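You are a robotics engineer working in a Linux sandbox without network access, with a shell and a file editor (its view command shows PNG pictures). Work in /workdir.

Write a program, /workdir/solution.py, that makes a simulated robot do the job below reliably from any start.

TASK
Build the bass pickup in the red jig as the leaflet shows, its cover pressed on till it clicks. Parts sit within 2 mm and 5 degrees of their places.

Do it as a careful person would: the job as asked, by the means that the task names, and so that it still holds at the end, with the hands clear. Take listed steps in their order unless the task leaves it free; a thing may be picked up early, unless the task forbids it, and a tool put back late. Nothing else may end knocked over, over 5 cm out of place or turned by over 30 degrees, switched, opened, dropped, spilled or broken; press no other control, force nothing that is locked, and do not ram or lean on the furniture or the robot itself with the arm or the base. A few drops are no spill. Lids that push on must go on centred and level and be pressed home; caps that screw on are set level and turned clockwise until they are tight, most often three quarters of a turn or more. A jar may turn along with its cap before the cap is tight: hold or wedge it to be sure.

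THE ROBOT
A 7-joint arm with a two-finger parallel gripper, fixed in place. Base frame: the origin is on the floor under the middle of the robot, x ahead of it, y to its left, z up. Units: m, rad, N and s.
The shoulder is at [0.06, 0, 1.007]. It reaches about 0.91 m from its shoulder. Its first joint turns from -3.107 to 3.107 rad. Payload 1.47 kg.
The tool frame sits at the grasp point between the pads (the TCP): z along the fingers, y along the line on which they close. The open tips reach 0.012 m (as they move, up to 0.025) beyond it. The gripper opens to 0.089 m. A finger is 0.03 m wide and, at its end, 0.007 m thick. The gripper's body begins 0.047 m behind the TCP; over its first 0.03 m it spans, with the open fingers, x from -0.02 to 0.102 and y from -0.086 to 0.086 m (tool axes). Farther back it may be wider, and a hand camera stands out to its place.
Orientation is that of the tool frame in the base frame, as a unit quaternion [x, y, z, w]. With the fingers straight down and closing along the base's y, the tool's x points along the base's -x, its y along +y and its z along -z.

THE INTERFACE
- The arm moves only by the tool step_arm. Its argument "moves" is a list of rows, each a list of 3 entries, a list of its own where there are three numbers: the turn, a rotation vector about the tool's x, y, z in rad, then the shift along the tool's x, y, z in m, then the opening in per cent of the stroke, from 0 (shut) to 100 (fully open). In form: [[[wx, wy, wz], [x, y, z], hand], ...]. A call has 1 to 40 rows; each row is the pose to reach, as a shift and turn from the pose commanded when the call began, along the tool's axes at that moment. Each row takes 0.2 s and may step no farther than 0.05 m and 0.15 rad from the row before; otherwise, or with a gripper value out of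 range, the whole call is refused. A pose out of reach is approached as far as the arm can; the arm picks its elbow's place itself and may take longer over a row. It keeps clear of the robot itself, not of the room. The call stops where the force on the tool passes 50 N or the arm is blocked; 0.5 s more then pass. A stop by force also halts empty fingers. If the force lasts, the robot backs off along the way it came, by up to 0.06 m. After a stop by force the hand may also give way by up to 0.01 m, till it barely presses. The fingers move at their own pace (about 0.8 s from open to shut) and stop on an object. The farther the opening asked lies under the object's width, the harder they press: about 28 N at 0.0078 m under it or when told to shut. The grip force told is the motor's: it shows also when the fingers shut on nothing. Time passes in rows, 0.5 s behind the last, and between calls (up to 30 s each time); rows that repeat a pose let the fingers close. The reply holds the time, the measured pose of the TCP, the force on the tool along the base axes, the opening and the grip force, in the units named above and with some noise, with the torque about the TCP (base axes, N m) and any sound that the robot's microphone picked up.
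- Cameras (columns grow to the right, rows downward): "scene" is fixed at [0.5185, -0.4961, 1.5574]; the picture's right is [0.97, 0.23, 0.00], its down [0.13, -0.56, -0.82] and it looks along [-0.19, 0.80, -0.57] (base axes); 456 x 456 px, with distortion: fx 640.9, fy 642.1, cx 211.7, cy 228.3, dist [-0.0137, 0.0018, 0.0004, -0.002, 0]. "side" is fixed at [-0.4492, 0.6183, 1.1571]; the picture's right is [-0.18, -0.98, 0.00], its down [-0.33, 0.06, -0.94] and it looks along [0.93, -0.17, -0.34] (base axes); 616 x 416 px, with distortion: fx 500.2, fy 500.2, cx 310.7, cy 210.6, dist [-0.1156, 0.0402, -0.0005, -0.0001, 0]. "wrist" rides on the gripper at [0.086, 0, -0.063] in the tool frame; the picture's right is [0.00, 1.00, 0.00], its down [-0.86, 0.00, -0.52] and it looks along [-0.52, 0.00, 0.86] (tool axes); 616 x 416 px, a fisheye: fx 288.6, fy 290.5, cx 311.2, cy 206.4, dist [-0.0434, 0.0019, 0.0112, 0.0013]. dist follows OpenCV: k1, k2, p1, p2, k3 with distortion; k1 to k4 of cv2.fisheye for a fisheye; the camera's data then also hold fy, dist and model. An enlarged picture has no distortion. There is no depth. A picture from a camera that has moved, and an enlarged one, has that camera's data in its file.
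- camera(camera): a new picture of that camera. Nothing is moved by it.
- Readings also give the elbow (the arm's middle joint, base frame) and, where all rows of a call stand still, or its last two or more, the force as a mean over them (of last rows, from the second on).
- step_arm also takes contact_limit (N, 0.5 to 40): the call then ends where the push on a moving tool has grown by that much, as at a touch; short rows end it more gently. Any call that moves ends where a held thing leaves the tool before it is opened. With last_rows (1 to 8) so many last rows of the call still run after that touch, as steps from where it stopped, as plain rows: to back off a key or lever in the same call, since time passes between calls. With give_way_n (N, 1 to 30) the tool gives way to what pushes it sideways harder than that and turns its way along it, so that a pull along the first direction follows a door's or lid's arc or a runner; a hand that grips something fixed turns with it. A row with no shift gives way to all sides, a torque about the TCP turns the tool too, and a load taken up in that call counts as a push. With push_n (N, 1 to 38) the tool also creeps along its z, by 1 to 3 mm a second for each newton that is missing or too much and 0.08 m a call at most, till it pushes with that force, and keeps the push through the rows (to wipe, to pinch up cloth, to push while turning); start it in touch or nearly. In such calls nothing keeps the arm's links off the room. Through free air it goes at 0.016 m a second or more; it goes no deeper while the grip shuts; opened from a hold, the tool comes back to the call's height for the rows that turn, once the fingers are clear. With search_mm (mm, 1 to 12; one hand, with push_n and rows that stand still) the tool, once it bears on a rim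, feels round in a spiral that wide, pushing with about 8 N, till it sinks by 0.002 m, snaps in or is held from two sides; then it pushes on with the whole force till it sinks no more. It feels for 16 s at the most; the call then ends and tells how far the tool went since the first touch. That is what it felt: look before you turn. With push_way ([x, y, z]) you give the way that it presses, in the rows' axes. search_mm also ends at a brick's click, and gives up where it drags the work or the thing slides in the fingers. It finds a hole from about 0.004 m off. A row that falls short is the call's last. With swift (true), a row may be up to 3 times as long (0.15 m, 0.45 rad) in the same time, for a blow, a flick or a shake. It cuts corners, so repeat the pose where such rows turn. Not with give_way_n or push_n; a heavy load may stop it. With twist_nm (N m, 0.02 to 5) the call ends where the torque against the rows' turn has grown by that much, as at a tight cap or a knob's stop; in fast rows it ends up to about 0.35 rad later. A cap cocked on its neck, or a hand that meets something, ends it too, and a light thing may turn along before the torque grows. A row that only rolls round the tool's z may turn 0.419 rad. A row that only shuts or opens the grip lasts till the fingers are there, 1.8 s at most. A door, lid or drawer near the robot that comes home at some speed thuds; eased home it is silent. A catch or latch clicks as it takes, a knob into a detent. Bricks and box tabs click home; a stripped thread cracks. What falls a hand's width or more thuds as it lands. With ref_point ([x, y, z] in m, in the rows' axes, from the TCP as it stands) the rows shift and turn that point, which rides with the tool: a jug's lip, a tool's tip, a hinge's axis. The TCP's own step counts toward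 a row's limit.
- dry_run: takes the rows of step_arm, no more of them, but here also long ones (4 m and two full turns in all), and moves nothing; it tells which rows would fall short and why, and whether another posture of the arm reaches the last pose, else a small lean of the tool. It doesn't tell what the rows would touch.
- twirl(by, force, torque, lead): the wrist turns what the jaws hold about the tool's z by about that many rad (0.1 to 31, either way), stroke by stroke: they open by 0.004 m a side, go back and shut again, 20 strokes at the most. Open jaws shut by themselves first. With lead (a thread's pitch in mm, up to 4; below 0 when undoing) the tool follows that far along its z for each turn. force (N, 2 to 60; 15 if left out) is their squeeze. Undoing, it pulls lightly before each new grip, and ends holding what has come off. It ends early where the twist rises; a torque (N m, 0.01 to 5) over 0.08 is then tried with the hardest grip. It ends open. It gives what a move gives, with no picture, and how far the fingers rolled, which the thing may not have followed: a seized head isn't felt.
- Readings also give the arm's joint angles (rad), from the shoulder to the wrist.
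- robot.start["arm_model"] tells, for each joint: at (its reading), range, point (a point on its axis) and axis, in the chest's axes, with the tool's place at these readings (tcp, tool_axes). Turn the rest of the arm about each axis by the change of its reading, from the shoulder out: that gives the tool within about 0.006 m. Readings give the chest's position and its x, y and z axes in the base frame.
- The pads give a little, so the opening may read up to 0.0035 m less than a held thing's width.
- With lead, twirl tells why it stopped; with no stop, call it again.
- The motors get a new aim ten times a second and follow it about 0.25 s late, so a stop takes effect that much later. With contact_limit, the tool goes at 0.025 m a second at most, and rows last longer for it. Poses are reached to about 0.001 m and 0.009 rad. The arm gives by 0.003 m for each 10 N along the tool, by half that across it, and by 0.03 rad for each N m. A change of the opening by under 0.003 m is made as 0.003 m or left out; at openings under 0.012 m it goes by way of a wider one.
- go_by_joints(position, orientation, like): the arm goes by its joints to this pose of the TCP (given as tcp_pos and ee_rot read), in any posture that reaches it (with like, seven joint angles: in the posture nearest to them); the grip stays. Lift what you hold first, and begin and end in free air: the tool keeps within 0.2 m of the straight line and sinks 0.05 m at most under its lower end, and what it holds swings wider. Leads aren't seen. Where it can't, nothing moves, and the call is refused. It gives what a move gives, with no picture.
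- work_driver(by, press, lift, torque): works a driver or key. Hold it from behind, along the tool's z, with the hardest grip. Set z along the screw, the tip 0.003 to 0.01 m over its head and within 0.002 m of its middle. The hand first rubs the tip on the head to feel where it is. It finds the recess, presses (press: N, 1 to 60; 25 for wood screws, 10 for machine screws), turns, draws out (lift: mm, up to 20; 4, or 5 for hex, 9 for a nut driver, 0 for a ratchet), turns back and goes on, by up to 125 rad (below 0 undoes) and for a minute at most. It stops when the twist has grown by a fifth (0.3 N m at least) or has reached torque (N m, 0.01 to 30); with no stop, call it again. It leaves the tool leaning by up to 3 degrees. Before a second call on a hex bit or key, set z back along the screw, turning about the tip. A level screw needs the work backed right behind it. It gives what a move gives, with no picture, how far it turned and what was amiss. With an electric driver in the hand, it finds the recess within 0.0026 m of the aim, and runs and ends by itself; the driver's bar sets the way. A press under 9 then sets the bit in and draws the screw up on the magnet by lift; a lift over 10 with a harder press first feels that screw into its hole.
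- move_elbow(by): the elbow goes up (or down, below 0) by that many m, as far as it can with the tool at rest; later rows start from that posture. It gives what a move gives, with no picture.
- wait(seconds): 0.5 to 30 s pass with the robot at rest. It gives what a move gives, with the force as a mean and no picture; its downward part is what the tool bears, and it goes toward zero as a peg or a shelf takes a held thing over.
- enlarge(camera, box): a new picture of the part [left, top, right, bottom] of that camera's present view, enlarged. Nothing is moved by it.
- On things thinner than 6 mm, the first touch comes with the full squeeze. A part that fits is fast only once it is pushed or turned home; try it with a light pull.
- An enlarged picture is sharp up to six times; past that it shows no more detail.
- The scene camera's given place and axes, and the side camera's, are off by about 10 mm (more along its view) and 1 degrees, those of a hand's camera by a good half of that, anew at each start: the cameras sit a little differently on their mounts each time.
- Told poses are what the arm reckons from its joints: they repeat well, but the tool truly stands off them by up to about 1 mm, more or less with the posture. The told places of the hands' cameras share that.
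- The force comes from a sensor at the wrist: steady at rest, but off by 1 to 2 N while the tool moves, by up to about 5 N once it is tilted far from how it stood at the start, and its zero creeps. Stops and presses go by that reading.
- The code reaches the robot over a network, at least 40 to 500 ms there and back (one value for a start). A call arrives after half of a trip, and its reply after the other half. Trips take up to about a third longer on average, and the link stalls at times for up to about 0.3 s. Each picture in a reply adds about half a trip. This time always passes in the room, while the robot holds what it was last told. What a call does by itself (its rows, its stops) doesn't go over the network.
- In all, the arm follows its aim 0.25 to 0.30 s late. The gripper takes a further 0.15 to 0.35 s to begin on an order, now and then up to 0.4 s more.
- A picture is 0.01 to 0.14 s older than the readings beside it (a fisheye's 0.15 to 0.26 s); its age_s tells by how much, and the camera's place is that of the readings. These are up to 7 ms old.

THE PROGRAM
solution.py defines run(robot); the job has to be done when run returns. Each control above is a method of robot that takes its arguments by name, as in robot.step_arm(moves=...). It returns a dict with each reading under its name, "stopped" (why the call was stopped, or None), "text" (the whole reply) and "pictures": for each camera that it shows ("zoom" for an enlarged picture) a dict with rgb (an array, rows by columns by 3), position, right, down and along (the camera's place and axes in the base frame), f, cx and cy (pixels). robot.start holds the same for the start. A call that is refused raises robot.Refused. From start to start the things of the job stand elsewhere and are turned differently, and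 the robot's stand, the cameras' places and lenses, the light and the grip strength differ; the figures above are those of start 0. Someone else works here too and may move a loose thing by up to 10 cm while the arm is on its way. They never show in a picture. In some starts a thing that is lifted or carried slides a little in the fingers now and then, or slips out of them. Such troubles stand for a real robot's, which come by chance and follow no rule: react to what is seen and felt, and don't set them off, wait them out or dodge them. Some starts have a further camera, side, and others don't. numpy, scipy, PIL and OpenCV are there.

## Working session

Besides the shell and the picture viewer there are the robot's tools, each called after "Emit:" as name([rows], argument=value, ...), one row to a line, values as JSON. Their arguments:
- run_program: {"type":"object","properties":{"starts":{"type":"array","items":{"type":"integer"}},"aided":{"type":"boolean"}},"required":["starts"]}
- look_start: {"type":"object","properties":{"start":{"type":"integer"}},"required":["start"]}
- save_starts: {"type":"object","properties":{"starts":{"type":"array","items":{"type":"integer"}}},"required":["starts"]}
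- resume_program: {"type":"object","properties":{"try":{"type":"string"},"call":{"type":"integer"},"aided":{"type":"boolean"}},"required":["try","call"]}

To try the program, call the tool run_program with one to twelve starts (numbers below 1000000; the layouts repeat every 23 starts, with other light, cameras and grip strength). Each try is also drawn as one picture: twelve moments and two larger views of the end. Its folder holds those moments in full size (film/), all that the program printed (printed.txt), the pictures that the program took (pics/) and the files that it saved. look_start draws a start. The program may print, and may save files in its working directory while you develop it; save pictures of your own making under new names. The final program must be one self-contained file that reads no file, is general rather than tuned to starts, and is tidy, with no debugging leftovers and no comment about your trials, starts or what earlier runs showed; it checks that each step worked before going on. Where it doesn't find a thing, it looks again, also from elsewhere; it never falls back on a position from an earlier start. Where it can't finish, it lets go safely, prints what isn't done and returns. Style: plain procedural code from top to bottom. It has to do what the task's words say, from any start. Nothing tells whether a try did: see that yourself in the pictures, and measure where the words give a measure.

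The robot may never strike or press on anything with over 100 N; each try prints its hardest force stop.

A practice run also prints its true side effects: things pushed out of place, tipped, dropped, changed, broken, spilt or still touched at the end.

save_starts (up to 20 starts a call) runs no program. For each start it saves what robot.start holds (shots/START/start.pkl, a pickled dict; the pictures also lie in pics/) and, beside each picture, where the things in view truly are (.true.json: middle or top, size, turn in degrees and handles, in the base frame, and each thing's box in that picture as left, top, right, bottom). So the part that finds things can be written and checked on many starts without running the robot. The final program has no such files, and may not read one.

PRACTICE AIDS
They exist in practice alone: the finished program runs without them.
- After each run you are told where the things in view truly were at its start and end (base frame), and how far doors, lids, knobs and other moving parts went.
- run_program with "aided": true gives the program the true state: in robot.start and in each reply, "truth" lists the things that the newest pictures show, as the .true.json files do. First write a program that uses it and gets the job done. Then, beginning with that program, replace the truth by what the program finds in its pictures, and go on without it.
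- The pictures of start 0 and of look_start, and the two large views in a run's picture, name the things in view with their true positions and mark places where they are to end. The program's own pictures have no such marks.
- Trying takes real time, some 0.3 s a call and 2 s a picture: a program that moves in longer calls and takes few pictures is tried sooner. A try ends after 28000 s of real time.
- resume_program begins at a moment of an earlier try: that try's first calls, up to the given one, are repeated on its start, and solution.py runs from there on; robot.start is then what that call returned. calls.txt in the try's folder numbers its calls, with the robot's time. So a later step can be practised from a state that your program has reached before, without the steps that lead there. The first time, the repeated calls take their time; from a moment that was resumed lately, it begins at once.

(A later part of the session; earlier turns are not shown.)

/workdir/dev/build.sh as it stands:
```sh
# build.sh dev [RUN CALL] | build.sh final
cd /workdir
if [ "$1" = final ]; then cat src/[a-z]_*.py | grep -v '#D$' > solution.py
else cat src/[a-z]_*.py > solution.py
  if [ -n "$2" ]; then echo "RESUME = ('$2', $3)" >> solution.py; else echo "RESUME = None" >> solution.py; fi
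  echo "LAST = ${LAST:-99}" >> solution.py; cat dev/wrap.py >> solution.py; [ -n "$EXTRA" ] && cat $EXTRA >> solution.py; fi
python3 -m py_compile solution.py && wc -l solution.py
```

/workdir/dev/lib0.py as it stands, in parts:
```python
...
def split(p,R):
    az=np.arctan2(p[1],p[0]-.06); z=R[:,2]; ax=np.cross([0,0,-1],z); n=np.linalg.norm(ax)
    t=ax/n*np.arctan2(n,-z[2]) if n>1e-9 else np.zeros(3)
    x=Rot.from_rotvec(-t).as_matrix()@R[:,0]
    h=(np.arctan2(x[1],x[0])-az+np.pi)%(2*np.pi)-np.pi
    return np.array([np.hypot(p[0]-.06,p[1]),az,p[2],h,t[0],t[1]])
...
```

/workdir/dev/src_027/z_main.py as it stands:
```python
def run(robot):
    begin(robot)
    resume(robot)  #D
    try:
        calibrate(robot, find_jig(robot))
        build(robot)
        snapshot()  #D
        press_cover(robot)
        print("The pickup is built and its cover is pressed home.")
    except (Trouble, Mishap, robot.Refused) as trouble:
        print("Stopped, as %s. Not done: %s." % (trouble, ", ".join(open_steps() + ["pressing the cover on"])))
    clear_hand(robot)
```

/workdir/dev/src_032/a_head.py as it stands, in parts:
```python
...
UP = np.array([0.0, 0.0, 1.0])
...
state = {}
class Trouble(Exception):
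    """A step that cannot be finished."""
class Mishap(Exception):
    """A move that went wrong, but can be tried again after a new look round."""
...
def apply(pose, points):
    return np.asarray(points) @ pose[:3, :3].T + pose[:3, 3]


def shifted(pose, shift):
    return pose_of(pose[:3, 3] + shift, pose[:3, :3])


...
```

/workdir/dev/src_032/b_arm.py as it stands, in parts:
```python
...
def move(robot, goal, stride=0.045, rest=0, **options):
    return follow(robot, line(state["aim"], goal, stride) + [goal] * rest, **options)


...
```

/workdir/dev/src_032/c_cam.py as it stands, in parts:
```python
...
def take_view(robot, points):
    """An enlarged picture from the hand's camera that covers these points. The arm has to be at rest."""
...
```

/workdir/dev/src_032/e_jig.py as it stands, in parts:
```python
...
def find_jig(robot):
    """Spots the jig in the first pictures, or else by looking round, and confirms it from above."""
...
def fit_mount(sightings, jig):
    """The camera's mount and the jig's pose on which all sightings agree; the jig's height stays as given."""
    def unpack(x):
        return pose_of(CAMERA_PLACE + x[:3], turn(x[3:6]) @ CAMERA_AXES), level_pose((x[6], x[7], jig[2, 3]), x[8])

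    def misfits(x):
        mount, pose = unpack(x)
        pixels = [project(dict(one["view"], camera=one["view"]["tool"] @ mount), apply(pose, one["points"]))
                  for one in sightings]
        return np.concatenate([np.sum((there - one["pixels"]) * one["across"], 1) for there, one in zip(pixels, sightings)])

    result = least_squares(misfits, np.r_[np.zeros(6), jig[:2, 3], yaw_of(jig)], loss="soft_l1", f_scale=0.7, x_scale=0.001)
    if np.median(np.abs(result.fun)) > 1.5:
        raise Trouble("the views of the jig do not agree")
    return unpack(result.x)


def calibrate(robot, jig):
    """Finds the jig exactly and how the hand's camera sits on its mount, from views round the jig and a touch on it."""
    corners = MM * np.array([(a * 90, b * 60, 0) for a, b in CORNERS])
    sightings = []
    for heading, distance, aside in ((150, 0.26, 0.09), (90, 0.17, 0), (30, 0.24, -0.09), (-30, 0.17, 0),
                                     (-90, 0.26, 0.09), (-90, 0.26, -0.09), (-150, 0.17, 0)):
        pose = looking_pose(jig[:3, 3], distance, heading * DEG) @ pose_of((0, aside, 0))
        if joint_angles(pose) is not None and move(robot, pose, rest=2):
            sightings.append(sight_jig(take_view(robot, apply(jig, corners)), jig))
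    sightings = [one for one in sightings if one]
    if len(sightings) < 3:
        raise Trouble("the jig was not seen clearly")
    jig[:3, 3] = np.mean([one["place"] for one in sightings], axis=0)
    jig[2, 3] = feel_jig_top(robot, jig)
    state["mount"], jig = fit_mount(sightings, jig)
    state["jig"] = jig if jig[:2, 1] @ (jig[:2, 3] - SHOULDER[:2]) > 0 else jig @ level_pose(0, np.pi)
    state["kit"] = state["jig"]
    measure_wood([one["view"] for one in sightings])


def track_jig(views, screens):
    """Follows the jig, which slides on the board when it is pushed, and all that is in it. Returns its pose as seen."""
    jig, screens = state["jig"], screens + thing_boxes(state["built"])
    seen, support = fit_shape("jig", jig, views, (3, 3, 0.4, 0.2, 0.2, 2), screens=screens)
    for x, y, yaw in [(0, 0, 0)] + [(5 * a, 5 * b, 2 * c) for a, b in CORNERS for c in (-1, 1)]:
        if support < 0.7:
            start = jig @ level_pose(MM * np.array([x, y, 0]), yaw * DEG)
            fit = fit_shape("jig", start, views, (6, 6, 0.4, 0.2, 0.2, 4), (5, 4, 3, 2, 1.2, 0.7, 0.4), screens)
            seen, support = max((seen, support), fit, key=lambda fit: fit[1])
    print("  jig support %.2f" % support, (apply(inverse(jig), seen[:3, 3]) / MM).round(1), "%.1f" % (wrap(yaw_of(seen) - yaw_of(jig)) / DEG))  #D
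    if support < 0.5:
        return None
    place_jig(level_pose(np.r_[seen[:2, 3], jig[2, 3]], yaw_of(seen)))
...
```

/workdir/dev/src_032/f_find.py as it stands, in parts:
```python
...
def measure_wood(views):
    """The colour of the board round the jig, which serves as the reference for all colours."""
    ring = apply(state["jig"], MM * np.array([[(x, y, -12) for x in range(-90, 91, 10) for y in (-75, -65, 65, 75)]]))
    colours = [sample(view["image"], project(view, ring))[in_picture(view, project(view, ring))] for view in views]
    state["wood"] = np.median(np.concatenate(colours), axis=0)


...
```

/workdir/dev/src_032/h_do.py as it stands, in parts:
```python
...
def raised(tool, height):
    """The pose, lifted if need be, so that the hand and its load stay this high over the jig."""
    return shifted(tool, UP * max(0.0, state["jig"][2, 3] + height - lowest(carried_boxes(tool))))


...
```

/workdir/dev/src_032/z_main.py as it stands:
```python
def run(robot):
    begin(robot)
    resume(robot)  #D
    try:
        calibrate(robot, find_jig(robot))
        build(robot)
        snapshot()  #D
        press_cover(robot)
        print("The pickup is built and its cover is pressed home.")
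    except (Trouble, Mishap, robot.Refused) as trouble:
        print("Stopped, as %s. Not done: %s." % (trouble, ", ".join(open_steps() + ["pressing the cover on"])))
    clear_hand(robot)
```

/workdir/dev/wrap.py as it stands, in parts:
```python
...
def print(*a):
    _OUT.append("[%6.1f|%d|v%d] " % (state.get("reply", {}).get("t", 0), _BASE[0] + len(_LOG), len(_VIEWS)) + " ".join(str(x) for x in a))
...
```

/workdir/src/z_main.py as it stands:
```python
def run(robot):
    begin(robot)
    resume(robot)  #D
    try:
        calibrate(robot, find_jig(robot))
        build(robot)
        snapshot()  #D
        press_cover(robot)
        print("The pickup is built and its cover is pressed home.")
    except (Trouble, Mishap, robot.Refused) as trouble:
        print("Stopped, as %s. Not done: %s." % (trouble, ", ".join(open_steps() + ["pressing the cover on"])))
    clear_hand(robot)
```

```bash
cd /workdir && sed -n '/snapshot call.*built 2/,/snapshot call.*built 4/p' runs/032_start192/dev.txt | grep -v "jig support" | cut -c1-170
```

```text
[ 289.6|124|v30] === snapshot call 124 built 2
[ 293.0|126|v31] pick spacer [5.6 0.  6.  0.  4.3 5.5] cost 0.8 floor 5.5 support 0.98 match 0.81 moved [ 0.7 -0.  -0. ] [0. 0. 0.]
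[ 299.1|128|v31]   closed: short 0.2 gap 5.6 of 5.6 force [-0.2, 0.3, 0.3] 27.0
[ 304.1|131|v32]   hold support 0.95 shift [-0.8  0.1 -0.2] [-0.  -1.4  0.1]
[ 304.1|131|v32]   base baseplate support 0.78 [0.  0.5 0.1] -0.1
[ 306.2|132|v32]   over [-0.3 -0.3  5.7] lift 0.0
[ 308.5|133|v32]   down [0.1 0.2 2.3] [-0.2, 0.1, 0.4] True
[ 317.4|134|v32]   search [-0.8 -0.2  0.3] [0.0, 0.1, 0.9] t 8.9 stopped in row 3: it sank and bears agai
[ 320.1|136|v33]   base baseplate support 0.74 [0.3 0.3 0.1] 0.2
[ 320.1|136|v33]   seated support 0.90 match 0.74 side 0.8 z -2.0..0.7
[ 328.2|139|v33]   touch 0.1
[ 330.1|140|v33] === snapshot call 140 built 3
[ 334.4|142|v34] pick spacer [ 5.6  0.  32.   0.   4.3  3. ] cost 5.6 floor 6.0 support 0.95 match 0.98 moved [ 0.7 -0.3 -0. ] [ 0. -0.  0.]
[ 340.7|144|v34]   closed: short 0.5 gap 5.6 of 5.6 force [0.0, 0.5, -0.1] 27.2
[ 345.8|147|v35]   hold support 0.86 shift [ 0.1 -0.1 -0. ] [ 0.1 -0.5 -0.2]
[ 345.8|147|v35]   base baseplate support 0.74 [ 0.4  0.3 -0. ] 0.2
[ 347.8|148|v35]   over [0.4 0.1 6.2] lift 0.0
[ 350.3|149|v35]   down [0.1 0.  0.3] [0.1, 0.6, 0.2] True
[ 353.1|151|v36]   base baseplate support 0.65 [0.2 0.6 0. ] -0.1
[ 353.1|151|v36]   seated support 0.92 match 0.97 side 0.3 z 0.5..0.9
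[ 361.9|154|v36]   touch 0.2
[ 363.8|155|v36] === snapshot call 155 built 4
```

```bash
cd /workdir && python3 - <<'E'
import glob,re,collections
K=['plate','magnet','sp','sp','coil','coil']+['pole']*8+['cover','x']
for pat in ('018','019','032','020','023','027'):
    H=collections.defaultdict(list)
    for r in sorted(glob.glob(f'runs/{pat}_*')):
        c=collections.Counter(int(m) for m in re.findall(r'(?:snapshot call|again) \d+ built (\d+)',open(r+'/dev.txt').read()))
        for b,n in c.items():
            if b<15: H[K[b]].append(n)
    print(pat,{k:dict(sorted(collections.Counter(v).items())) for k,v in H.items()})
E
```

```text
018 {'plate': {1: 7, 2: 1}, 'magnet': {1: 6, 2: 2}, 'sp': {1: 12, 2: 3, 6: 1}, 'coil': {1: 15, 2: 1}, 'pole': {1: 56, 3: 5, 4: 1, 5: 2}, 'cover': {1: 6, 2: 2}}
019 {'plate': {1: 8}, 'magnet': {1: 8}, 'sp': {1: 11, 2: 3, 3: 1, 5: 1}, 'coil': {1: 16}, 'pole': {1: 57, 2: 1, 3: 6}, 'cover': {1: 8}}
032 {'plate': {1: 12}, 'magnet': {1: 8, 2: 3, 3: 1}, 'sp': {1: 18, 2: 4, 4: 2}, 'coil': {1: 24}, 'pole': {1: 87, 2: 1, 3: 6, 4: 2}, 'cover': {1: 10, 2: 2}}
020 {'plate': {1: 4, 2: 3, 3: 1}, 'magnet': {1: 4, 2: 3, 3: 1}, 'sp': {1: 10, 2: 2, 3: 3, 5: 1}, 'coil': {1: 9, 2: 3, 3: 1, 6: 1, 11: 1, 16: 1}, 'pole': {1: 40, 2: 10, 3: 5, 4: 1}, 'cover': {1: 3, 2: 4}}
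023 {'plate': {1: 8}, 'magnet': {1: 6, 2: 1, 3: 1}, 'sp': {1: 9, 2: 1, 3: 1, 4: 1, 5: 2}, 'coil': {1: 8, 2: 1, 3: 4, 5: 1}, 'pole': {1: 41, 2: 5, 3: 10}, 'cover': {1: 3, 2: 4}}
027 {'plate': {1: 3, 2: 3, 3: 2}, 'magnet': {1: 2, 2: 5, 3: 1}, 'sp': {1: 9, 2: 4, 3: 2, 4: 1}, 'coil': {1: 8, 2: 2, 3: 6}, 'pole': {1: 45, 2: 7, 3: 8, 4: 1, 5: 1, 16: 1}, 'cover': {1: 4, 2: 2, 16: 1}}
```

```bash
cd /workdir && cat src/c_cam.py src/d_fit.py | grep -v '#D$'; sed -n 1,96p src/e_jig.py | grep -v '#D$'
```

```text
# ---------------------------------------------------------------- pictures

def make_view(picture):
    """A picture with its camera's pose (right, down, along) and lens."""
    axes = np.stack([picture["right"], picture["down"], picture["along"]], 1)
    return {"image": picture["rgb"].astype(np.float32), "camera": pose_of(picture["position"], axes),
            "focal": np.array([picture["f"], picture.get("fy", picture["f"])]),
            "centre": np.array([picture["cx"], picture["cy"]]),
            "fisheye": picture.get("model") == "fisheye", "dist": picture.get("dist")}


def project(view, points):
    """Pixels of base-frame points. Points behind the camera land far outside the picture."""
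    local = (points - view["camera"][:3, 3]) @ view["camera"][:3, :3]
    flat = local[..., :2] / np.maximum(local[..., 2:], 1e-4)
    if view["dist"] is not None:
        k = view["dist"]
        radius = np.maximum(np.linalg.norm(flat, axis=-1, keepdims=True), 1e-9)
        if view["fisheye"]:
            angle = np.arctan(radius)
            flat = flat / radius * angle * (1 + k[0] * angle ** 2 + k[1] * angle ** 4 + k[2] * angle ** 6)
        else:
            flat = flat * (1 + k[0] * np.minimum(radius, 1) ** 2 + k[1] * np.minimum(radius, 1) ** 4)
    return np.where(local[..., 2:] > 0.01, flat * view["focal"] + view["centre"], -1e4)


def sample(image, pixels, border=cv2.BORDER_CONSTANT):
    pixels = np.clip(pixels, -1e4, 1e4).astype(np.float32)
    return cv2.remap(image, pixels[..., 0], pixels[..., 1], cv2.INTER_LINEAR, borderMode=border)


def in_picture(view, pixels, margin=3):
    return np.all((pixels > margin) & (pixels < np.array(view["image"].shape[1::-1]) - 1 - margin), axis=-1)


def plane_grid(frame, half_length, half_width, step):
    """Base-frame points of a grid in the x-y plane of a frame, as rows (y) by columns (x)."""
    x, y = np.meshgrid(np.arange(-half_length, half_length, step), np.arange(-half_width, half_width, step))
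    return apply(frame, np.stack([x, y, 0 * x], -1))


def take_view(robot, points):
    """An enlarged picture from the hand's camera that covers these points. The arm has to be at rest."""
    lens = dict(state["lens"], camera=state["tool"] @ state["mount"])
    pixels = project(lens, points)
    height, width = lens["image"].shape[:2]
    half = int(np.clip(np.ptp(pixels, axis=0).max() / 2 + 6, 52, 150))
    u, v = np.clip((pixels.min(0) + pixels.max(0)) / 2, half, (width - half, height - half)).astype(int).tolist()
    reply = robot.enlarge(camera="wrist", box=[u - half, v - half, u + half, v + half])
    view = make_view(reply["pictures"]["zoom"])
    view["tool"] = pose_of(state["tool"][:3, 3], view["camera"][:3, :3] @ CAMERA_AXES.T)
    view["camera"] = view["tool"] @ state["mount"]
    view["gap"] = state["gap"]
    return view


def looking_pose(point, distance, heading, slant=22 * DEG, lean=np.zeros(3)):
    """A tool pose from which the camera sees the point at this distance and slant to the fingers."""
    sight = state["mount"][:3, 3] + distance * np.array([-np.sin(slant), 0, np.cos(slant)])
    rotation = tool_pose(point, heading, lean)[:3, :3]
    return pose_of(point - rotation @ sight, rotation)


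# ---------------------------------------------------------------- fitting shapes to edges

def outline(half_length, half_width, radius, spacing=2.0):
    """Points (mm) round a rounded rectangle, with their outward normals."""
    points, normals = [], []
    halves = np.array([half_length, half_width])
    for quarter, corner in enumerate([(1, 1), (-1, 1), (-1, -1), (1, -1)]):
        normal = np.array([np.cos(quarter * np.pi / 2), np.sin(quarter * np.pi / 2)]).round()
        along = np.array([-normal[1], normal[0]])
        straight = np.abs(along) @ halves - radius
        count = int(np.ceil(straight / spacing * (2 if straight < 15 else 1))) if straight > 1 else 0
        for t in (np.arange(count) + 0.5) / max(count, 1) * 2 - 1:
            points.append(normal * halves + along * t * straight)
            normals.append(normal)
        count = int(np.clip(np.ceil(radius * 1.2), 2, 7)) if radius else 0
        for angle in (quarter + (np.arange(count) + 0.5) / max(count, 1)) * np.pi / 2:
            normals.append(np.array([np.cos(angle), np.sin(angle)]))
            points.append(corner * (halves - radius) + radius * normals[-1])
    return np.c_[points, np.zeros(len(points))], np.c_[normals, np.zeros(len(points))]


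def rims(kind):
    """The level edges of a shape: points (m), the normals of their side faces, and +1 on top or -1 below."""
    if kind not in state["rims"]:
        parts = []
        for x, y, half_length, half_width, radius, bottom, top in SHAPES[kind]:
            points, normals = outline(half_length, half_width, radius)
            parts += [(points + (x, y, z), normals, np.full(len(points), side)) for z, side in ((top, 1), (bottom, -1))]
        for x, y, radius in HOLES.get(kind, []):
            points, normals = outline(radius, radius, radius)
            parts.append((points + (x, y, SHAPES[kind][0][6]), -normals, np.ones(len(points))))
        points, normals, sides = (np.concatenate(column) for column in zip(*parts))
        state["rims"][kind] = points * MM, normals, sides
    return state["rims"][kind]


def boxes_of(kind, pose, shrink=0.0):
    """A shape's prisms as boxes (pose of the middle, half sizes); rounded ones may be shrunk to lie inside."""
    return [(pose @ pose_of(MM * np.array([x, y, (bottom + top) / 2])),
             MM * np.array([half_length - shrink * radius, half_width - shrink * radius, (top - bottom) / 2]))
            for x, y, half_length, half_width, radius, bottom, top in SHAPES[kind]]


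def finger_boxes(tool, gap, margin=0.0, stroke=0.0):
    """Boxes round the fingers and their links, as they sweep from this gap to one wider by the stroke."""
    tip = tip_reach(gap)
    boxes = []
    for inner, outer, top, bottom, half_width in FINGER_PARTS:
        outer += stroke / MM / 2
        half = MM * np.array([half_width, (outer - inner) / 2, (top - bottom) / 2]) + margin
        for side in (-1, 1):
            middle = (0, side * (gap / 2 + MM * (inner + outer) / 2), tip - MM * (top + bottom) / 2)
            boxes.append((tool @ pose_of(middle), half))
    return boxes


def hand_boxes(tool, gap, stroke=0.0):
    """Boxes round the fingers, the gripper's body, the wrist and the camera."""
    body = [(tool @ pose_of(MM * np.array(middle)), MM * np.array(half)) for middle, half in HAND_PARTS]
    return finger_boxes(tool, gap, stroke=stroke) + body


def hidden(eye, points, boxes):
    """Which points a box hides from the eye."""
    poses, halves = np.array([box[0] for box in boxes]), np.array([box[1] for box in boxes])[:, None]
    origin = np.einsum("bij,bi->bj", poses[:, :3, :3], eye - poses[:, :3, 3])[:, None]
    rays = (points - eye) @ poses[:, :3, :3] + 1e-12
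    first, second = (-halves - origin) / rays, (halves - origin) / rays
    enter, leave = np.minimum(first, second).max(-1), np.maximum(first, second).min(-1)
    return np.any((enter < leave) & (leave > 0) & (enter < 1 - 0.5 * MM / np.linalg.norm(points - eye, axis=1)), axis=0)


def visible_edges(kind, pose, view, screens):
    """Points and directions, in the shape's own frame, of the edges that show in a view."""
    eye = apply(inverse(pose), view["camera"][:3, 3])
    points, normals, sides = rims(kind)
    sight = unit(eye - points)
    facing = np.maximum(np.sum(sight * normals, 1), sight[:, 2] * sides) > 0.08
    points, directions = [points[facing]], [np.cross(UP, normals[facing])]
    for x, y, half_length, _, radius, bottom, top in SHAPES[kind]:
        if radius == half_length and radius != 3.9:
            flank = unit(np.cross(UP, eye - MM * np.array([x, y, 0]))) * radius
            heights = np.linspace(bottom + 1.5, top - 1.5, 8)
            points.append(MM * np.array([(x, y, z) + side * flank for z in heights for side in (-1, 1)]))
            directions.append(np.tile(UP, (16, 1)))
    points, directions = np.concatenate(points), np.concatenate(directions)
    placed = apply(pose, points)
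    boxes = boxes_of(kind, pose, 0.3) + finger_boxes(view["tool"], view["gap"], 0.3 * MM) + list(screens)
    keep = in_picture(view, project(view, placed)) & ~hidden(view["camera"][:3, 3], placed, boxes)
    return points[keep], directions[keep]


def find_edges(view, points, directions, reach):
    """Looks across each projected edge for a colour step: where it is, the way across, its offset and strength."""
    pixels = project(view, points)
    along = unit(project(view, points + 0.1 * MM * directions) - pixels)
    across = along[:, ::-1] * (1, -1)
    step = max(0.5, reach / 8)
    offsets = np.arange(-np.ceil(2 * reach / step) - 3, np.ceil(2 * reach / step) + 4) * step
    track = pixels[:, None] + across[:, None] * offsets[:, None]
    profile = sum(sample(view["image"], track + k * along[:, None], cv2.BORDER_REPLICATE) for k in (-1.2, 0, 1.2)) / 3
    slope = np.linalg.norm(gaussian_filter1d(profile, 1.4, axis=1, order=1), axis=2) / 0.5
    strength = slope / (profile.mean((1, 2))[:, None] + 25)
    peaks = (slope[:, 1:-1] >= slope[:, :-2]) & (slope[:, 1:-1] > slope[:, 2:])
    merit = peaks * np.sqrt(strength[:, 1:-1]) * np.exp(-0.5 * (offsets[1:-1] / reach) ** 2)
    rows, best = np.arange(len(points)), merit.argmax(1) + 1
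    before, peak, after = slope[rows, best - 1], slope[rows, best], slope[rows, best + 1]
    offset = offsets[best] + step * np.clip(0.5 * (before - after) / np.minimum(before - 2 * peak + after, -1e-6), -1, 1)
    return pixels + across * offset[:, None], across, offset, np.clip((strength[rows, best] - 0.015) / 0.06, 0, 1)


def fit_shape(kind, pose, views, slack, reaches=(3.0, 2.0, 1.2, 0.7, 0.4), screens=(), axes=np.eye(3), prior=None):
    """Fits a shape's pose to the edges in some views.

    slack says how far the pose is thought to be from the prior, along (mm) and about (degrees) the given axes.
    reaches are the distances (mm) within which edges are sought, round by round.
    Returns the pose and the share of its edges that were found.
    """
    prior = pose if prior is None else prior
    middle = MM * UP * (SHAPES[kind][0][5] + SHAPES[kind][0][6]) / 2
    stiffness = np.kron(np.eye(2), axes.T) / (np.array(slack) * np.repeat([MM, DEG], 3))[:, None]
    support = 0.0
    for reach in reaches:
        jacobians, offsets, weights, scales = [], [], [], []
        centre = apply(pose, middle)
        for view in views:
            points, directions = visible_edges(kind, pose, view, screens)
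            if len(points) < 6:
                continue
            points = apply(pose, points)
            sight = points - view["camera"][:3, 3]
            depth = sight @ view["camera"][:3, 2]
            scale = max(1.2, reach * MM * view["focal"][0] / depth.mean())
            _, across, offset, weight = find_edges(view, points, directions @ pose[:3, :3].T, scale)
            sideways = across @ view["camera"][:3, :2].T
            gradient = (sideways - np.outer(np.sum(sideways * sight, 1) / depth, view["camera"][:3, 2]))
            gradient *= view["focal"][0] / depth[:, None]
            jacobians.append(np.c_[gradient, np.cross(points - centre, gradient)])
            offsets.append(offset)
            weights.append(weight)
            scales.append(np.full(len(points), scale))
        if not jacobians:
            return pose, 0.0
        jacobian, offset, weight, scale = (np.concatenate(column) for column in (jacobians, offsets, weights, scales))
        away = np.r_[centre - apply(prior, middle), turn_vector(pose[:3, :3] @ prior[:3, :3].T)]
        change = np.zeros(6)
        for _ in range(4):
            robust = weight / (1 + ((offset - jacobian @ change) / (0.5 * scale)) ** 2) / np.maximum(1.5, 0.6 * scale) ** 2
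            change = np.linalg.solve((jacobian.T * robust) @ jacobian + stiffness.T @ stiffness,
                                     jacobian.T @ (robust * offset) - stiffness.T @ stiffness @ away)
        support = float(np.mean(weight * np.exp(-0.5 * ((offset - jacobian @ change) / scale * 1.3) ** 2)))
        rotation = turn(change[3:]) @ pose[:3, :3]
        pose = pose_of(centre + change[:3] - rotation @ middle, rotation)
    return pose, support


# ---------------------------------------------------------------- the jig and the camera's mount

def spot_jig(view, height):
    """The rough pose of a red slab of the jig's size that lies on light wood, and how well it matches."""
    step = 2 * MM
    grid = plane_grid(pose_of((0.2, 0.1, height)), 0.85, 0.95, step)
    red, green, blue = np.moveaxis(sample(view["image"], project(view, grid)) + 3, -1, 0)
    reddish = cv2.morphologyEx(np.uint8((red > 1.45 * green) & (red > 1.45 * blue) & (green < 1.45 * blue)),
                               cv2.MORPH_OPEN, np.ones((3, 3)))
    woody = (red > 0.95 * green) & (red < 1.5 * green) & (green > 1.18 * blue)
    best, best_merit = None, 0.3
    for contour in cv2.findContours(reddish, cv2.RETR_EXTERNAL, cv2.CHAIN_APPROX_SIMPLE)[0]:
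        (u, v), size, angle = cv2.minAreaRect(contour)
        misfit = np.abs(np.log(np.maximum(sorted(size), 1) * step / (0.092, 0.150))).sum()
        place = grid[0, 0] + (u * step, v * step, 0)
        if misfit > 1.0 or np.linalg.norm(place - SHOULDER) > 0.85:
            continue
        inside = cv2.fillConvexPoly(np.zeros_like(reddish), cv2.convexHull(contour), 1)
        ring = cv2.dilate(inside, np.ones((21, 21))) > cv2.dilate(inside, np.ones((7, 7)))
        merit = woody[ring].mean() * (1 - 0.5 * misfit)
        if merit > best_merit:
            yaw = angle * DEG + (np.pi / 2 if size[0] < size[1] else 0)
            best, best_merit = level_pose(place, yaw), merit
    return best, best_merit


def look_from_above(robot, point):
    """Takes the hand high over a point and returns the wide picture of its camera."""
    for heading in (150, -150, 100, -100):
        if go_by_joints(robot, looking_pose(point, 0.37, heading * DEG, 31 * DEG)):
            take_readings(robot.wait(seconds=0.5), 0.4)
            return make_view(robot.camera(camera="wrist")["pictures"]["wrist"])
    return None


def find_jig(robot):
    """Spots the jig in the first pictures, or else by looking round, and confirms it from above."""
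    spotted = [spot_jig(make_view(picture), BENCH_HEIGHT) for picture in robot.start["pictures"].values()]
    spotted = [(pose[:3, 3], merit) for pose, merit in spotted if pose is not None]
    votes = [sum(merit for other, merit in spotted if np.linalg.norm(other - place) < 0.1) + own for place, own in spotted]
    places = [spotted[index][0] for index in np.argsort(votes)[::-1]]
    places += [(0.06 + 0.55 * np.cos(a), 0.55 * np.sin(a), BENCH_HEIGHT) for a in DEG * np.array([40, 0, 80, -40, -80])]
    for place in places:
        for _ in range(2):
            view = look_from_above(robot, np.array(place))
            jig = spot_jig(view, BENCH_HEIGHT)[0] if view else None
            if jig is None:
                break
            if np.linalg.norm(jig[:3, 3] - place) < 0.12:
                return jig
            place = jig[:3, 3]
    raise Trouble("the red jig was not found")


def fit_jig_alone(view, height):
    """The jig's pose as one view shows it, whatever the error of the camera's place."""
    rough = spot_jig(view, height)[0]
    if rough is None:
        return None, 0.0
    sight = unit(rough[:3, 3] - view["camera"][:3, 3])
    slack, reaches = (20, 20, 20, 1.5, 1.5, 5), (5, 4, 3, 2, 1.2, 0.7, 0.4, 0.4)
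    fits = [fit_shape("jig", shifted(rough, sight * far), [view], slack, reaches) for far in (-0.03, -0.015, 0, 0.015, 0.03)]
    return max(fits, key=lambda fit: fit[1])


def touching_pose(point, yaw):
    """The upright tool pose at which the shut fingertips touch a point, their edge lying along this direction."""
    heading = wrap(2 * (yaw - azimuth(point))) / 2
    return tool_pose(point + UP * tip_reach(0), heading)


def feel_jig_top(robot, jig):
    """The height of the jig's top, by a light touch of the fingertips in its middle."""
    tool = touching_pose(jig[:3, 3], yaw_of(jig))
    go_by_joints(robot, shifted(tool, UP * 0.11))
    state["opening"] = 0.0
    move(robot, shifted(tool, UP * 0.035), 0.02, rest=2)
    for depth, stride in ((0.07, 0.004), (0.008, 0.001)):
        if move(robot, shifted(state["aim"], -UP * depth), stride, contact_limit=2):
            raise Trouble("the jig's top was not felt")
        height = state["tool"][2, 3] - tip_reach(0)
        move(robot, shifted(state["aim"], UP * 0.005))
    state["opening"] = STROKE
    move(robot, shifted(state["aim"], UP * 0.05))
    return height


def sight_jig(view, jig):
    """Where the jig's edges are in a view, or None if it does not show well."""
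    seen, support = fit_jig_alone(view, jig[2, 3])
    if support < 0.4:
        return None
    seen = seen if seen[:3, 0] @ jig[:3, 0] > 0 else seen @ level_pose(0, np.pi)
    points, directions = visible_edges("jig", seen, view, ())
    pixels, across, _, weight = find_edges(view, apply(seen, points), directions @ seen[:3, :3].T, 1.5)
    weight *= np.select([points[:, 2] > 2 * MM, np.abs(points[:, 2] + 2 * MM) < 1.5 * MM], [1.0, 0.5], 0.0)
```

```bash
cd /workdir && grep -h "Looking again" runs/01[4-9]_*/dev.txt runs/032_*/dev.txt | sed 's/.*Looking again, as //' | sort | uniq -c; echo; grep -l "no longer where it was seen" runs/*/dev.txt; grep -H -B1 -A22 "no longer where it was seen" runs/01[4-9]_*/dev.txt | grep "pick\|Looking" | cut -c1-200 | head; echo; grep -h "pick " runs/01[4-9]_*/dev.txt runs/032_*/dev.txt | python3 -c "
import sys,re,numpy as np
M=[]
for l in sys.stdin:
    m=re.search(r'moved \[([^\]]*)\]',l)
    if m: M.append(np.abs(np.array(m.group(1).split(),float)).max())
M=np.array(M); print(len(M),np.percentile(M,[50,90,99,100]))"
```

```text
      1 the baseplate is not in the fingers.
      1 the coil is no longer where it was seen.
      1 the cover is not in the fingers.
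      1 the fingers met something on their way to the spacer.
      3 the pole is no longer where it was seen.
      4 the pole is not in the fingers.
      7 the spacer is not in the fingers.

runs/014_start19/dev.txt
runs/018_start100/dev.txt
runs/018_start110/dev.txt
runs/020_start131/dev.txt
runs/020_start137/dev.txt
runs/023_start139/dev.txt
runs/023_start142/dev.txt
runs/027_start161/dev.txt
runs/027_start181/dev.txt
runs/014_start19/dev.txt-[ 136.3|76|v31] pick baseplate [53.6  0.   0.   0.   2.5  4. ] cost 1.4 floor 0.6 support 0.12 match 0.08 moved [1.  1.1 0. ] [-0.2 -0.1 -0.2]
runs/014_start19/dev.txt-[ 182.3|100|v42] pick baseplate [26.4  0.   0.   0.   8.5  5.5] cost 1.6 floor 7.5 support 0.78 match 0.98 moved [-0.3 -0.6 -0.4] [-0.3  0.3  0. ]
runs/018_start100/dev.txt-[ 246.8|117|v33] pick coil [22.   0.   0.   0.   7.   5.5] cost 0.1 floor 5.9 support 0.17 match 0.00 moved [-0.8  0.8 -0.1] [ 0.  -0.  -0.4]
runs/018_start100/dev.txt:[ 246.8|117|v33] Looking again, as the coil is no longer where it was seen.
runs/018_start100/dev.txt-[ 284.9|135|v42] pick coil [22.   0.   0.   0.   7.   5.5] cost 0.1 floor 5.8 support 0.95 match 0.99 moved [-0.2 -0.5 -0. ] [ 0.1 -0.1  0.1]
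runs/018_start110/dev.txt-[ 503.8|244|v69] pick pole None cost 10.0 floor 0.5 support 0.40 match 0.68 moved [ 1.5 -1.2  0. ] [-0.   0.  -1.6]
runs/018_start110/dev.txt:[ 503.8|244|v69] Looking again, as the pole is no longer where it was seen.
runs/018_start110/dev.txt-[ 558.7|276|v84] pick pole None cost 10.0 floor 0.5 support 0.76 match 1.00 moved [-1.  -0.6  0.1] [-0.   0.   0.2]
runs/018_start110/dev.txt-[ 591.3|291|v89] pick pole [9.4 0.  0.  0.  8.  5.5] cost 0.0 floor 13.2 support 0.87 match 1.00 moved [-0.  -0.2  0. ] [-0.  -0.1 -0. ]
runs/018_start110/dev.txt-[ 647.3|320|v97] pick pole None cost 10.0 floor 0.5 support 0.39 match 0.80 moved [ 0.9 -1.2  0.1] [ 0.  -0.  -3.4]

634 [0.4   0.9   1.567 2.2  ]
```

```bash
cd /workdir && python3 - <<'E'
p='src/e_jig.py'
s=open(p).read()
s=s.replace('''raise Trouble("the jig's top was not felt")''','''raise Mishap("the jig's top was not felt")''')
s=s.replace('''raise Trouble("the views of the jig do not agree")''','''raise Mishap("the views of the jig do not agree")''')
s=s.replace('''raise Trouble("the jig was not seen clearly")''','''raise Mishap("the jig was not seen clearly")''')
s=s.replace('''    move(robot, shifted(state["aim"], UP * 0.05))
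    return height''','''    move(robot, shifted(state["aim"], UP * 0.05), rest=3)
    return height''')
s=s.replace('''    state["kit"] = state["jig"]
    measure_wood([one["view"] for one in sightings])
''','''    state["kit"] = state["jig"]
    if track_jig([take_view(robot, apply(jig, corners))], []) is None:
        raise Mishap("the jig is no longer where it was")
    measure_wood([one["view"] for one in sightings])


def settle_in(robot):
    """Finds the jig and calibrates on it, anew if that goes wrong."""
    for _ in range(3):
        try:
            return calibrate(robot, find_jig(robot))
        except (Mishap, robot.Refused) as mishap:
            print("Looking again, as %s." % mishap)
            move(robot, raised(state["aim"], 0.1))
    raise Trouble("the jig could not be located")
''')
open(p,'w').write(s)
p='src/z_main.py'
s=open(p).read()
s=s.replace("calibrate(robot, find_jig(robot))","settle_in(robot)")
open(p,'w').write(s)
E
sed -i 's/settle_in/get_bearings/' src/e_jig.py src/z_main.py
cat > dev/recal_test.py <<'E'

# ---- practice only: the first calibration is made to fail at its last check
_track = track_jig
_ONCE = []
def track_jig(views, screens):
    seen = _track(views, screens)
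    if not _ONCE:
        _ONCE.append(1); return None
    return seen
E
LAST=1 EXTRA=dev/recal_test.py bash dev/build.sh dev
```

```text
1821 solution.py
```

Emit:
run_program(starts=[0,13])

```text
start 0: the program ran to its end; ended at 141 s after 80 calls; force stops 0; side effects: none; picture: runs/033_start0/film.png
truly, at the start (base frame, m): brass baseplate middle [0.159, 0.668, 0.763], turned -45.0 degrees; bar magnet middle [0.19, 0.753, 0.754], turned 44.0 degrees; wooden spacer middle [0.324, 0.443, 0.743], turned -52.0 degrees; wound coil middle [0.511, 0.284, 0.746], turned -17.0 degrees; wooden spacer middle [0.359, 0.717, 0.751], turned -96.0 degrees; wound coil middle [0.528, 0.449, 0.754], turned -136.0 degrees; steel pole piece middle [0.356, 0.481, 0.759], turned -17.0 degrees; steel pole piece middle [0.425, 0.525, 0.759], turned -106.0 degrees; steel pole piece middle [0.453, 0.461, 0.759], turned 20.0 degrees; steel pole piece middle [0.559, 0.37, 0.751], turned 176.0 degrees; steel pole piece middle [0.472, 0.508, 0.759], turned 160.0 degrees; steel pole piece middle [0.55, 0.566, 0.751], turned -148.0 degrees; steel pole piece middle [0.441, 0.324, 0.751], turned -13.0 degrees; steel pole piece middle [0.367, 0.334, 0.751], turned -84.0 degrees; white pickup cover middle [0.277, 0.786, 0.759], turned -45.0 degrees
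truly, at the end (base frame, m): brass baseplate middle [0.343, 0.598, 0.768], turned -45.0 degrees; bar magnet middle [0.19, 0.753, 0.754], turned 44.0 degrees; wooden spacer middle [0.324, 0.443, 0.743], turned -52.0 degrees; wound coil middle [0.511, 0.284, 0.746], turned -17.0 degrees; wooden spacer middle [0.359, 0.717, 0.751], turned -96.0 degrees; wound coil middle [0.528, 0.449, 0.754], turned -136.0 degrees; steel pole piece middle [0.356, 0.481, 0.759], turned -17.0 degrees; steel pole piece middle [0.425, 0.525, 0.759], turned -106.0 degrees; steel pole piece middle [0.453, 0.461, 0.759], turned 20.0 degrees; steel pole piece middle [0.559, 0.37, 0.751], turned 176.0 degrees; steel pole piece middle [0.472, 0.508, 0.759], turned 160.0 degrees; steel pole piece middle [0.55, 0.566, 0.751], turned -148.0 degrees; steel pole piece middle [0.441, 0.324, 0.751], turned -13.0 degrees; steel pole piece middle [0.367, 0.334, 0.751], turned -84.0 degrees; white pickup cover middle [0.277, 0.786, 0.759], turned -45.0 degrees; red pickup jig middle [0.343, 0.598, 0.755], turned -45.0 degrees
[ 137.7|78|v24] Stopped, as LAST. Not done: magnet, spacer, coil, pole, cover, pressing the cover on.

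start 13: the program ran to its end; ended at 158 s after 93 calls; force stops 0; side effects: none; picture: runs/033_start13/film.png
truly, at the start (base frame, m): brass baseplate middle [0.103, 0.538, 0.763], turned -34.0 degrees; bar magnet middle [0.115, 0.656, 0.751], turned -138.0 degrees; wooden spacer middle [0.176, 0.589, 0.758], turned -44.0 degrees; wound coil middle [0.358, 0.16, 0.746], turned -33.0 degrees; wooden spacer middle [0.207, 0.646, 0.758], turned -45.0 degrees; wound coil middle [0.489, 0.378, 0.754], turned -5.0 degrees; steel pole piece middle [0.489, 0.491, 0.745], turned -46.0 degrees; steel pole piece middle [0.307, 0.322, 0.751], turned 98.0 degrees; steel pole piece middle [0.529, 0.272, 0.751], turned -26.0 degrees; steel pole piece middle [0.447, 0.147, 0.751], turned -27.0 degrees; steel pole piece middle [0.412, 0.457, 0.759], turned 1.0 degrees; steel pole piece middle [0.293, 0.379, 0.759], turned -114.0 degrees; steel pole piece middle [0.485, 0.264, 0.751], turned -6.0 degrees; steel pole piece middle [0.306, 0.231, 0.751], turned 94.0 degrees; white pickup cover middle [0.242, 0.68, 0.759], turned -45.0 degrees; red pickup jig middle [0.308, 0.491, 0.755], turned -45.0 degrees
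truly, at the end (base frame, m): brass baseplate middle [0.308, 0.492, 0.768], turned -45.0 degrees; bar magnet middle [0.115, 0.656, 0.751], turned -138.0 degrees; wooden spacer middle [0.176, 0.589, 0.758], turned -44.0 degrees; wound coil middle [0.358, 0.16, 0.746], turned -33.0 degrees; wooden spacer middle [0.207, 0.646, 0.758], turned -45.0 degrees; wound coil middle [0.489, 0.378, 0.754], turned -5.0 degrees; steel pole piece middle [0.489, 0.491, 0.745], turned -46.0 degrees; steel pole piece middle [0.307, 0.322, 0.751], turned 98.0 degrees; steel pole piece middle [0.529, 0.272, 0.751], turned -26.0 degrees; steel pole piece middle [0.447, 0.147, 0.751], turned -27.0 degrees; steel pole piece middle [0.412, 0.457, 0.759], turned 1.0 degrees; steel pole piece middle [0.293, 0.379, 0.759], turned -114.0 degrees; steel pole piece middle [0.485, 0.264, 0.751], turned -6.0 degrees; steel pole piece middle [0.306, 0.231, 0.751], turned 94.0 degrees; white pickup cover middle [0.242, 0.68, 0.759], turned -45.0 degrees; red pickup jig middle [0.308, 0.491, 0.755], turned -45.0 degrees
[ 155.1|91|v30] Stopped, as LAST. Not done: magnet, spacer, coil, pole, cover, pressing the cover on.
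```

```bash
cd /workdir && for r in runs/033_*; do grep -v "^.*\]    " $r/dev.txt | cut -c1-150 | head -24; done
```

```text
[   2.7|1|v0]   by joints 1 [ 1.21  0.33  0.    1.47 -0.    1.33 -2.53] [ 1.222  0.339 -0.014  1.471  0.01   1.335 -2.534] None
[  23.4|14|v5]   by joints 1 [ 1.13  0.75  0.    1.16 -0.    1.23 -1.23] [ 1.124  0.747  0.007  1.161 -0.005  1.234 -1.222] None
[  33.5|21|v6]   jig support 0.82 [-0.   0.2  0.3] -0.1
[  33.5|21|v6] Looking again, as the jig is no longer where it was.
[  38.7|23|v6]   by joints 1 [ 1.22  0.31  0.    1.49 -0.    1.34 -2.52] [ 1.213  0.316  0.007  1.482 -0.007  1.342 -2.52 ] None
[  61.8|38|v12]   by joints 1 [ 1.13  0.74  0.    1.18 -0.    1.22 -1.23] [ 1.133  0.745 -0.007  1.176  0.005  1.22  -1.229] None
[  71.7|45|v13]   jig support 0.82 [-0.3  0.1  0.2] -0.0
[  71.7|45|v13] === snapshot call 45 built 0
[  85.8|57|v18]   by joints 1 [ 1.06  0.47  0.    1.58 -0.    1.09  1.27] [ 1.058  0.463  0.005  1.585 -0.007  1.089  1.274] None
[  91.3|63|v21]   jig support 0.69 [ 0.6 -0.   0.3] 0.3
[ 114.0|65|v22] pick baseplate [53.6  0.  -6.   0.   3.2  5.5] cost 0.8 floor 5.5 support 0.74 match 0.92 moved [ 0.7 -0.3  0.5] [-0.2 -0.3  0.1]
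[ 119.1|67|v22]   closed: short -0.1 gap 54.0 of 53.6 force [-0.4, 0.4, 0.1] 27.6
[ 123.9|70|v23]   hold support 0.75 shift [ 1.   0.  -0.2] [-0.2  0.7  0.3]
[ 123.9|70|v23]   jig support 0.91 [-0.6  0.2  0.5] -0.3
[ 125.0|71|v23]   over [-0.2  0.6  6.3] lift 1.5
[ 126.8|72|v23]   down [-0.  -0.2  1.7] [-0.1, 0.0, -1.2] False
[ 129.6|74|v24]   jig support 0.87 [ 0.1 -0.1  0.3] -0.0
[ 129.6|74|v24]   seated support 0.76 match 0.90 side 0.5 z 0.2..0.4
[ 136.1|77|v24]   touch 0.6
[ 137.7|78|v24] === snapshot call 78 built 1
[ 137.7|78|v24] Stopped, as LAST. Not done: magnet, spacer, coil, pole, cover, pressing the cover on.
[ 140.9|80|v24] real 276 cpu 24 views 24
[   2.5|1|v0]   by joints 1 [ 1.23 -0.04  0.    1.95  0.    1.23 -2.51] [ 0.948 -0.037  0.276  1.944  0.012  1.232 -2.519] None
[  29.9|18|v7]   by joints 1 [ 1.1   0.34  0.    1.83  0.    0.97 -1.25] [ 1.045  0.346  0.063  1.819 -0.024  0.981 -1.236] None
[  39.8|25|v8]   jig support 0.80 [-0.2  0.4  0. ] -0.0
[  39.8|25|v8] Looking again, as the jig is no longer where it was.
[  43.5|27|v8]   by joints 1 [ 1.23 -0.06  0.    1.99  0.    1.22 -2.51] [ 1.131 -0.063  0.094  1.986  0.009  1.216 -2.515] None
[  69.8|44|v15]   by joints 1 [ 1.1   0.33  0.    1.83  0.    0.98 -1.25] [ 1.052  0.337  0.056  1.82  -0.019  0.986 -1.239] None
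[  80.5|51|v16]   jig support 0.81 [0.  0.3 0.1] -0.0
[  80.5|51|v16] === snapshot call 51 built 0
[ 100.7|67|v23]   by joints 1 [0.85 0.07 0.   2.12 0.   0.94 1.3 ] [ 0.846  0.075  0.009  2.122 -0.002  0.942  1.307] None
[ 102.6|69|v24]   jig support 0.82 [-0.3 -0.4 -0.4] -0.0
[ 123.6|75|v27] inspected baseplate [-177.7 -108.6   -3.7] up [-0.09 -0.38  0.92] merit 0.84 off [ 0.2 -0.2  0.6]
[ 132.0|78|v28] pick baseplate [53.6  0.   6.   0.   2.8  5.5] cost 1.3 floor 0.6 support 0.77 match 0.99 moved [ 1.8  0.1 -0.3] [ 0.3 -0.1 -0.3]
[ 137.3|80|v28]   closed: short -0.2 gap 54.1 of 53.6 force [-0.4, -0.2, 0.8] 27.8
[ 142.3|83|v29]   hold support 0.76 shift [ 1.4  0.3 -0.8] [-0.2  0.2 -0. ]
[ 142.3|83|v29]   jig support 0.88 [0.5 0.8 0.3] -0.0
[ 143.6|84|v29]   over [-0.2  0.2  5.8] lift 2.0
[ 145.2|85|v29]   down [-0.1  0.4  2.3] [0.1, -0.1, -0.7] False
[ 148.0|87|v30]   jig support 0.87 [-0.5 -0.4  0.2] 0.1
[ 148.0|87|v30]   seated support 0.79 match 0.94 side 0.4 z -0.2..0.1
[ 154.3|90|v30]   touch 0.7
[ 155.1|91|v30] === snapshot call 91 built 1
[ 155.1|91|v30] Stopped, as LAST. Not done: magnet, spacer, coil, pole, cover, pressing the cover on.
[ 157.6|93|v30] real 319 cpu 20 views 30
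```

```bash
cd /workdir && rm -rf dev/src_034 && cp -r src dev/src_034 && bash dev/build.sh final && cp solution.py dev/final_034.py
python3 -m pyflakes solution.py 2>&1 | head; grep -n "print(\|open(\|pickle\|truth\|_LOG\|LAST\|snapshot\|resume\|#" solution.py | cut -c1-170; awk 'length>125' solution.py; python3 - <<'E'
import ast,re
s=open('/workdir/solution.py').read(); t=ast.parse(s)
names=[n.name for n in t.body if isinstance(n,(ast.FunctionDef,ast.ClassDef))]+[x.id for n in t.body if isinstance(n,ast.Assign) for x in n.targets if isinstance(x,ast.Name)]
print([n for n in names if len(re.findall(r'\b'+n+r'\b',s))<2], len(names)-len(set(names)))
for f in [n for n in t.body if isinstance(n,ast.FunctionDef)]:
    st={x.id for x in ast.walk(f) if isinstance(x,ast.Name) and isinstance(x.ctx,ast.Store)}|{a.arg for a in f.args.args}
    ld={x.id for x in ast.walk(f) if isinstance(x,ast.Name) and isinstance(x.ctx,ast.Load)}
    if st-ld-{'_'}: print(f.name, st-ld)
E
```

```text
1718 solution.py
python3.13: No module named pyflakes
13:# The robot.
19:# A finger's parts (mm): inner and outer face from the pad, top and bottom from the tip, half width.
21:# The gripper's body, the wrist and the camera (mm, tool axes): middle and half sizes.
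24:# The height at which the jig is first looked for; its true height is then seen and felt.
27:# A shape is a list of upright prisms: x, y, half length, half width, corner radius, bottom, top (mm).
51:# Colours as logarithms, relative to the board's wood: red to green and blue to green (mean, spread), brightness (range).
67:# The leaflet's steps in their order: the parts and their seats (mm, in the jig).
76:# In mm: how deep the pads should and must take a part, how far over its seat its guides begin, and it may be let go.
98:# ---------------------------------------------------------------- poses
158:# ---------------------------------------------------------------- the arm
262:# ---------------------------------------------------------------- pictures
325:# ---------------------------------------------------------------- fitting shapes to edges
481:# ---------------------------------------------------------------- the jig and the camera's mount
625:            print("Looking again, as %s." % mishap)
661:# ---------------------------------------------------------------- finding the parts
962:# ---------------------------------------------------------------- planning grips
1205:# ---------------------------------------------------------------- moving over the bench
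1263:# ---------------------------------------------------------------- looking for the parts
1366:# ---------------------------------------------------------------- taking and placing parts
1670:            print("Looking again, as %s." % mishap)
1715:        print("The pickup is built and its cover is pressed home.")
1717:        print("Stopped, as %s. Not done: %s." % (trouble, ", ".join(open_steps() + ["pressing the cover on"])))
['run'] 0
```

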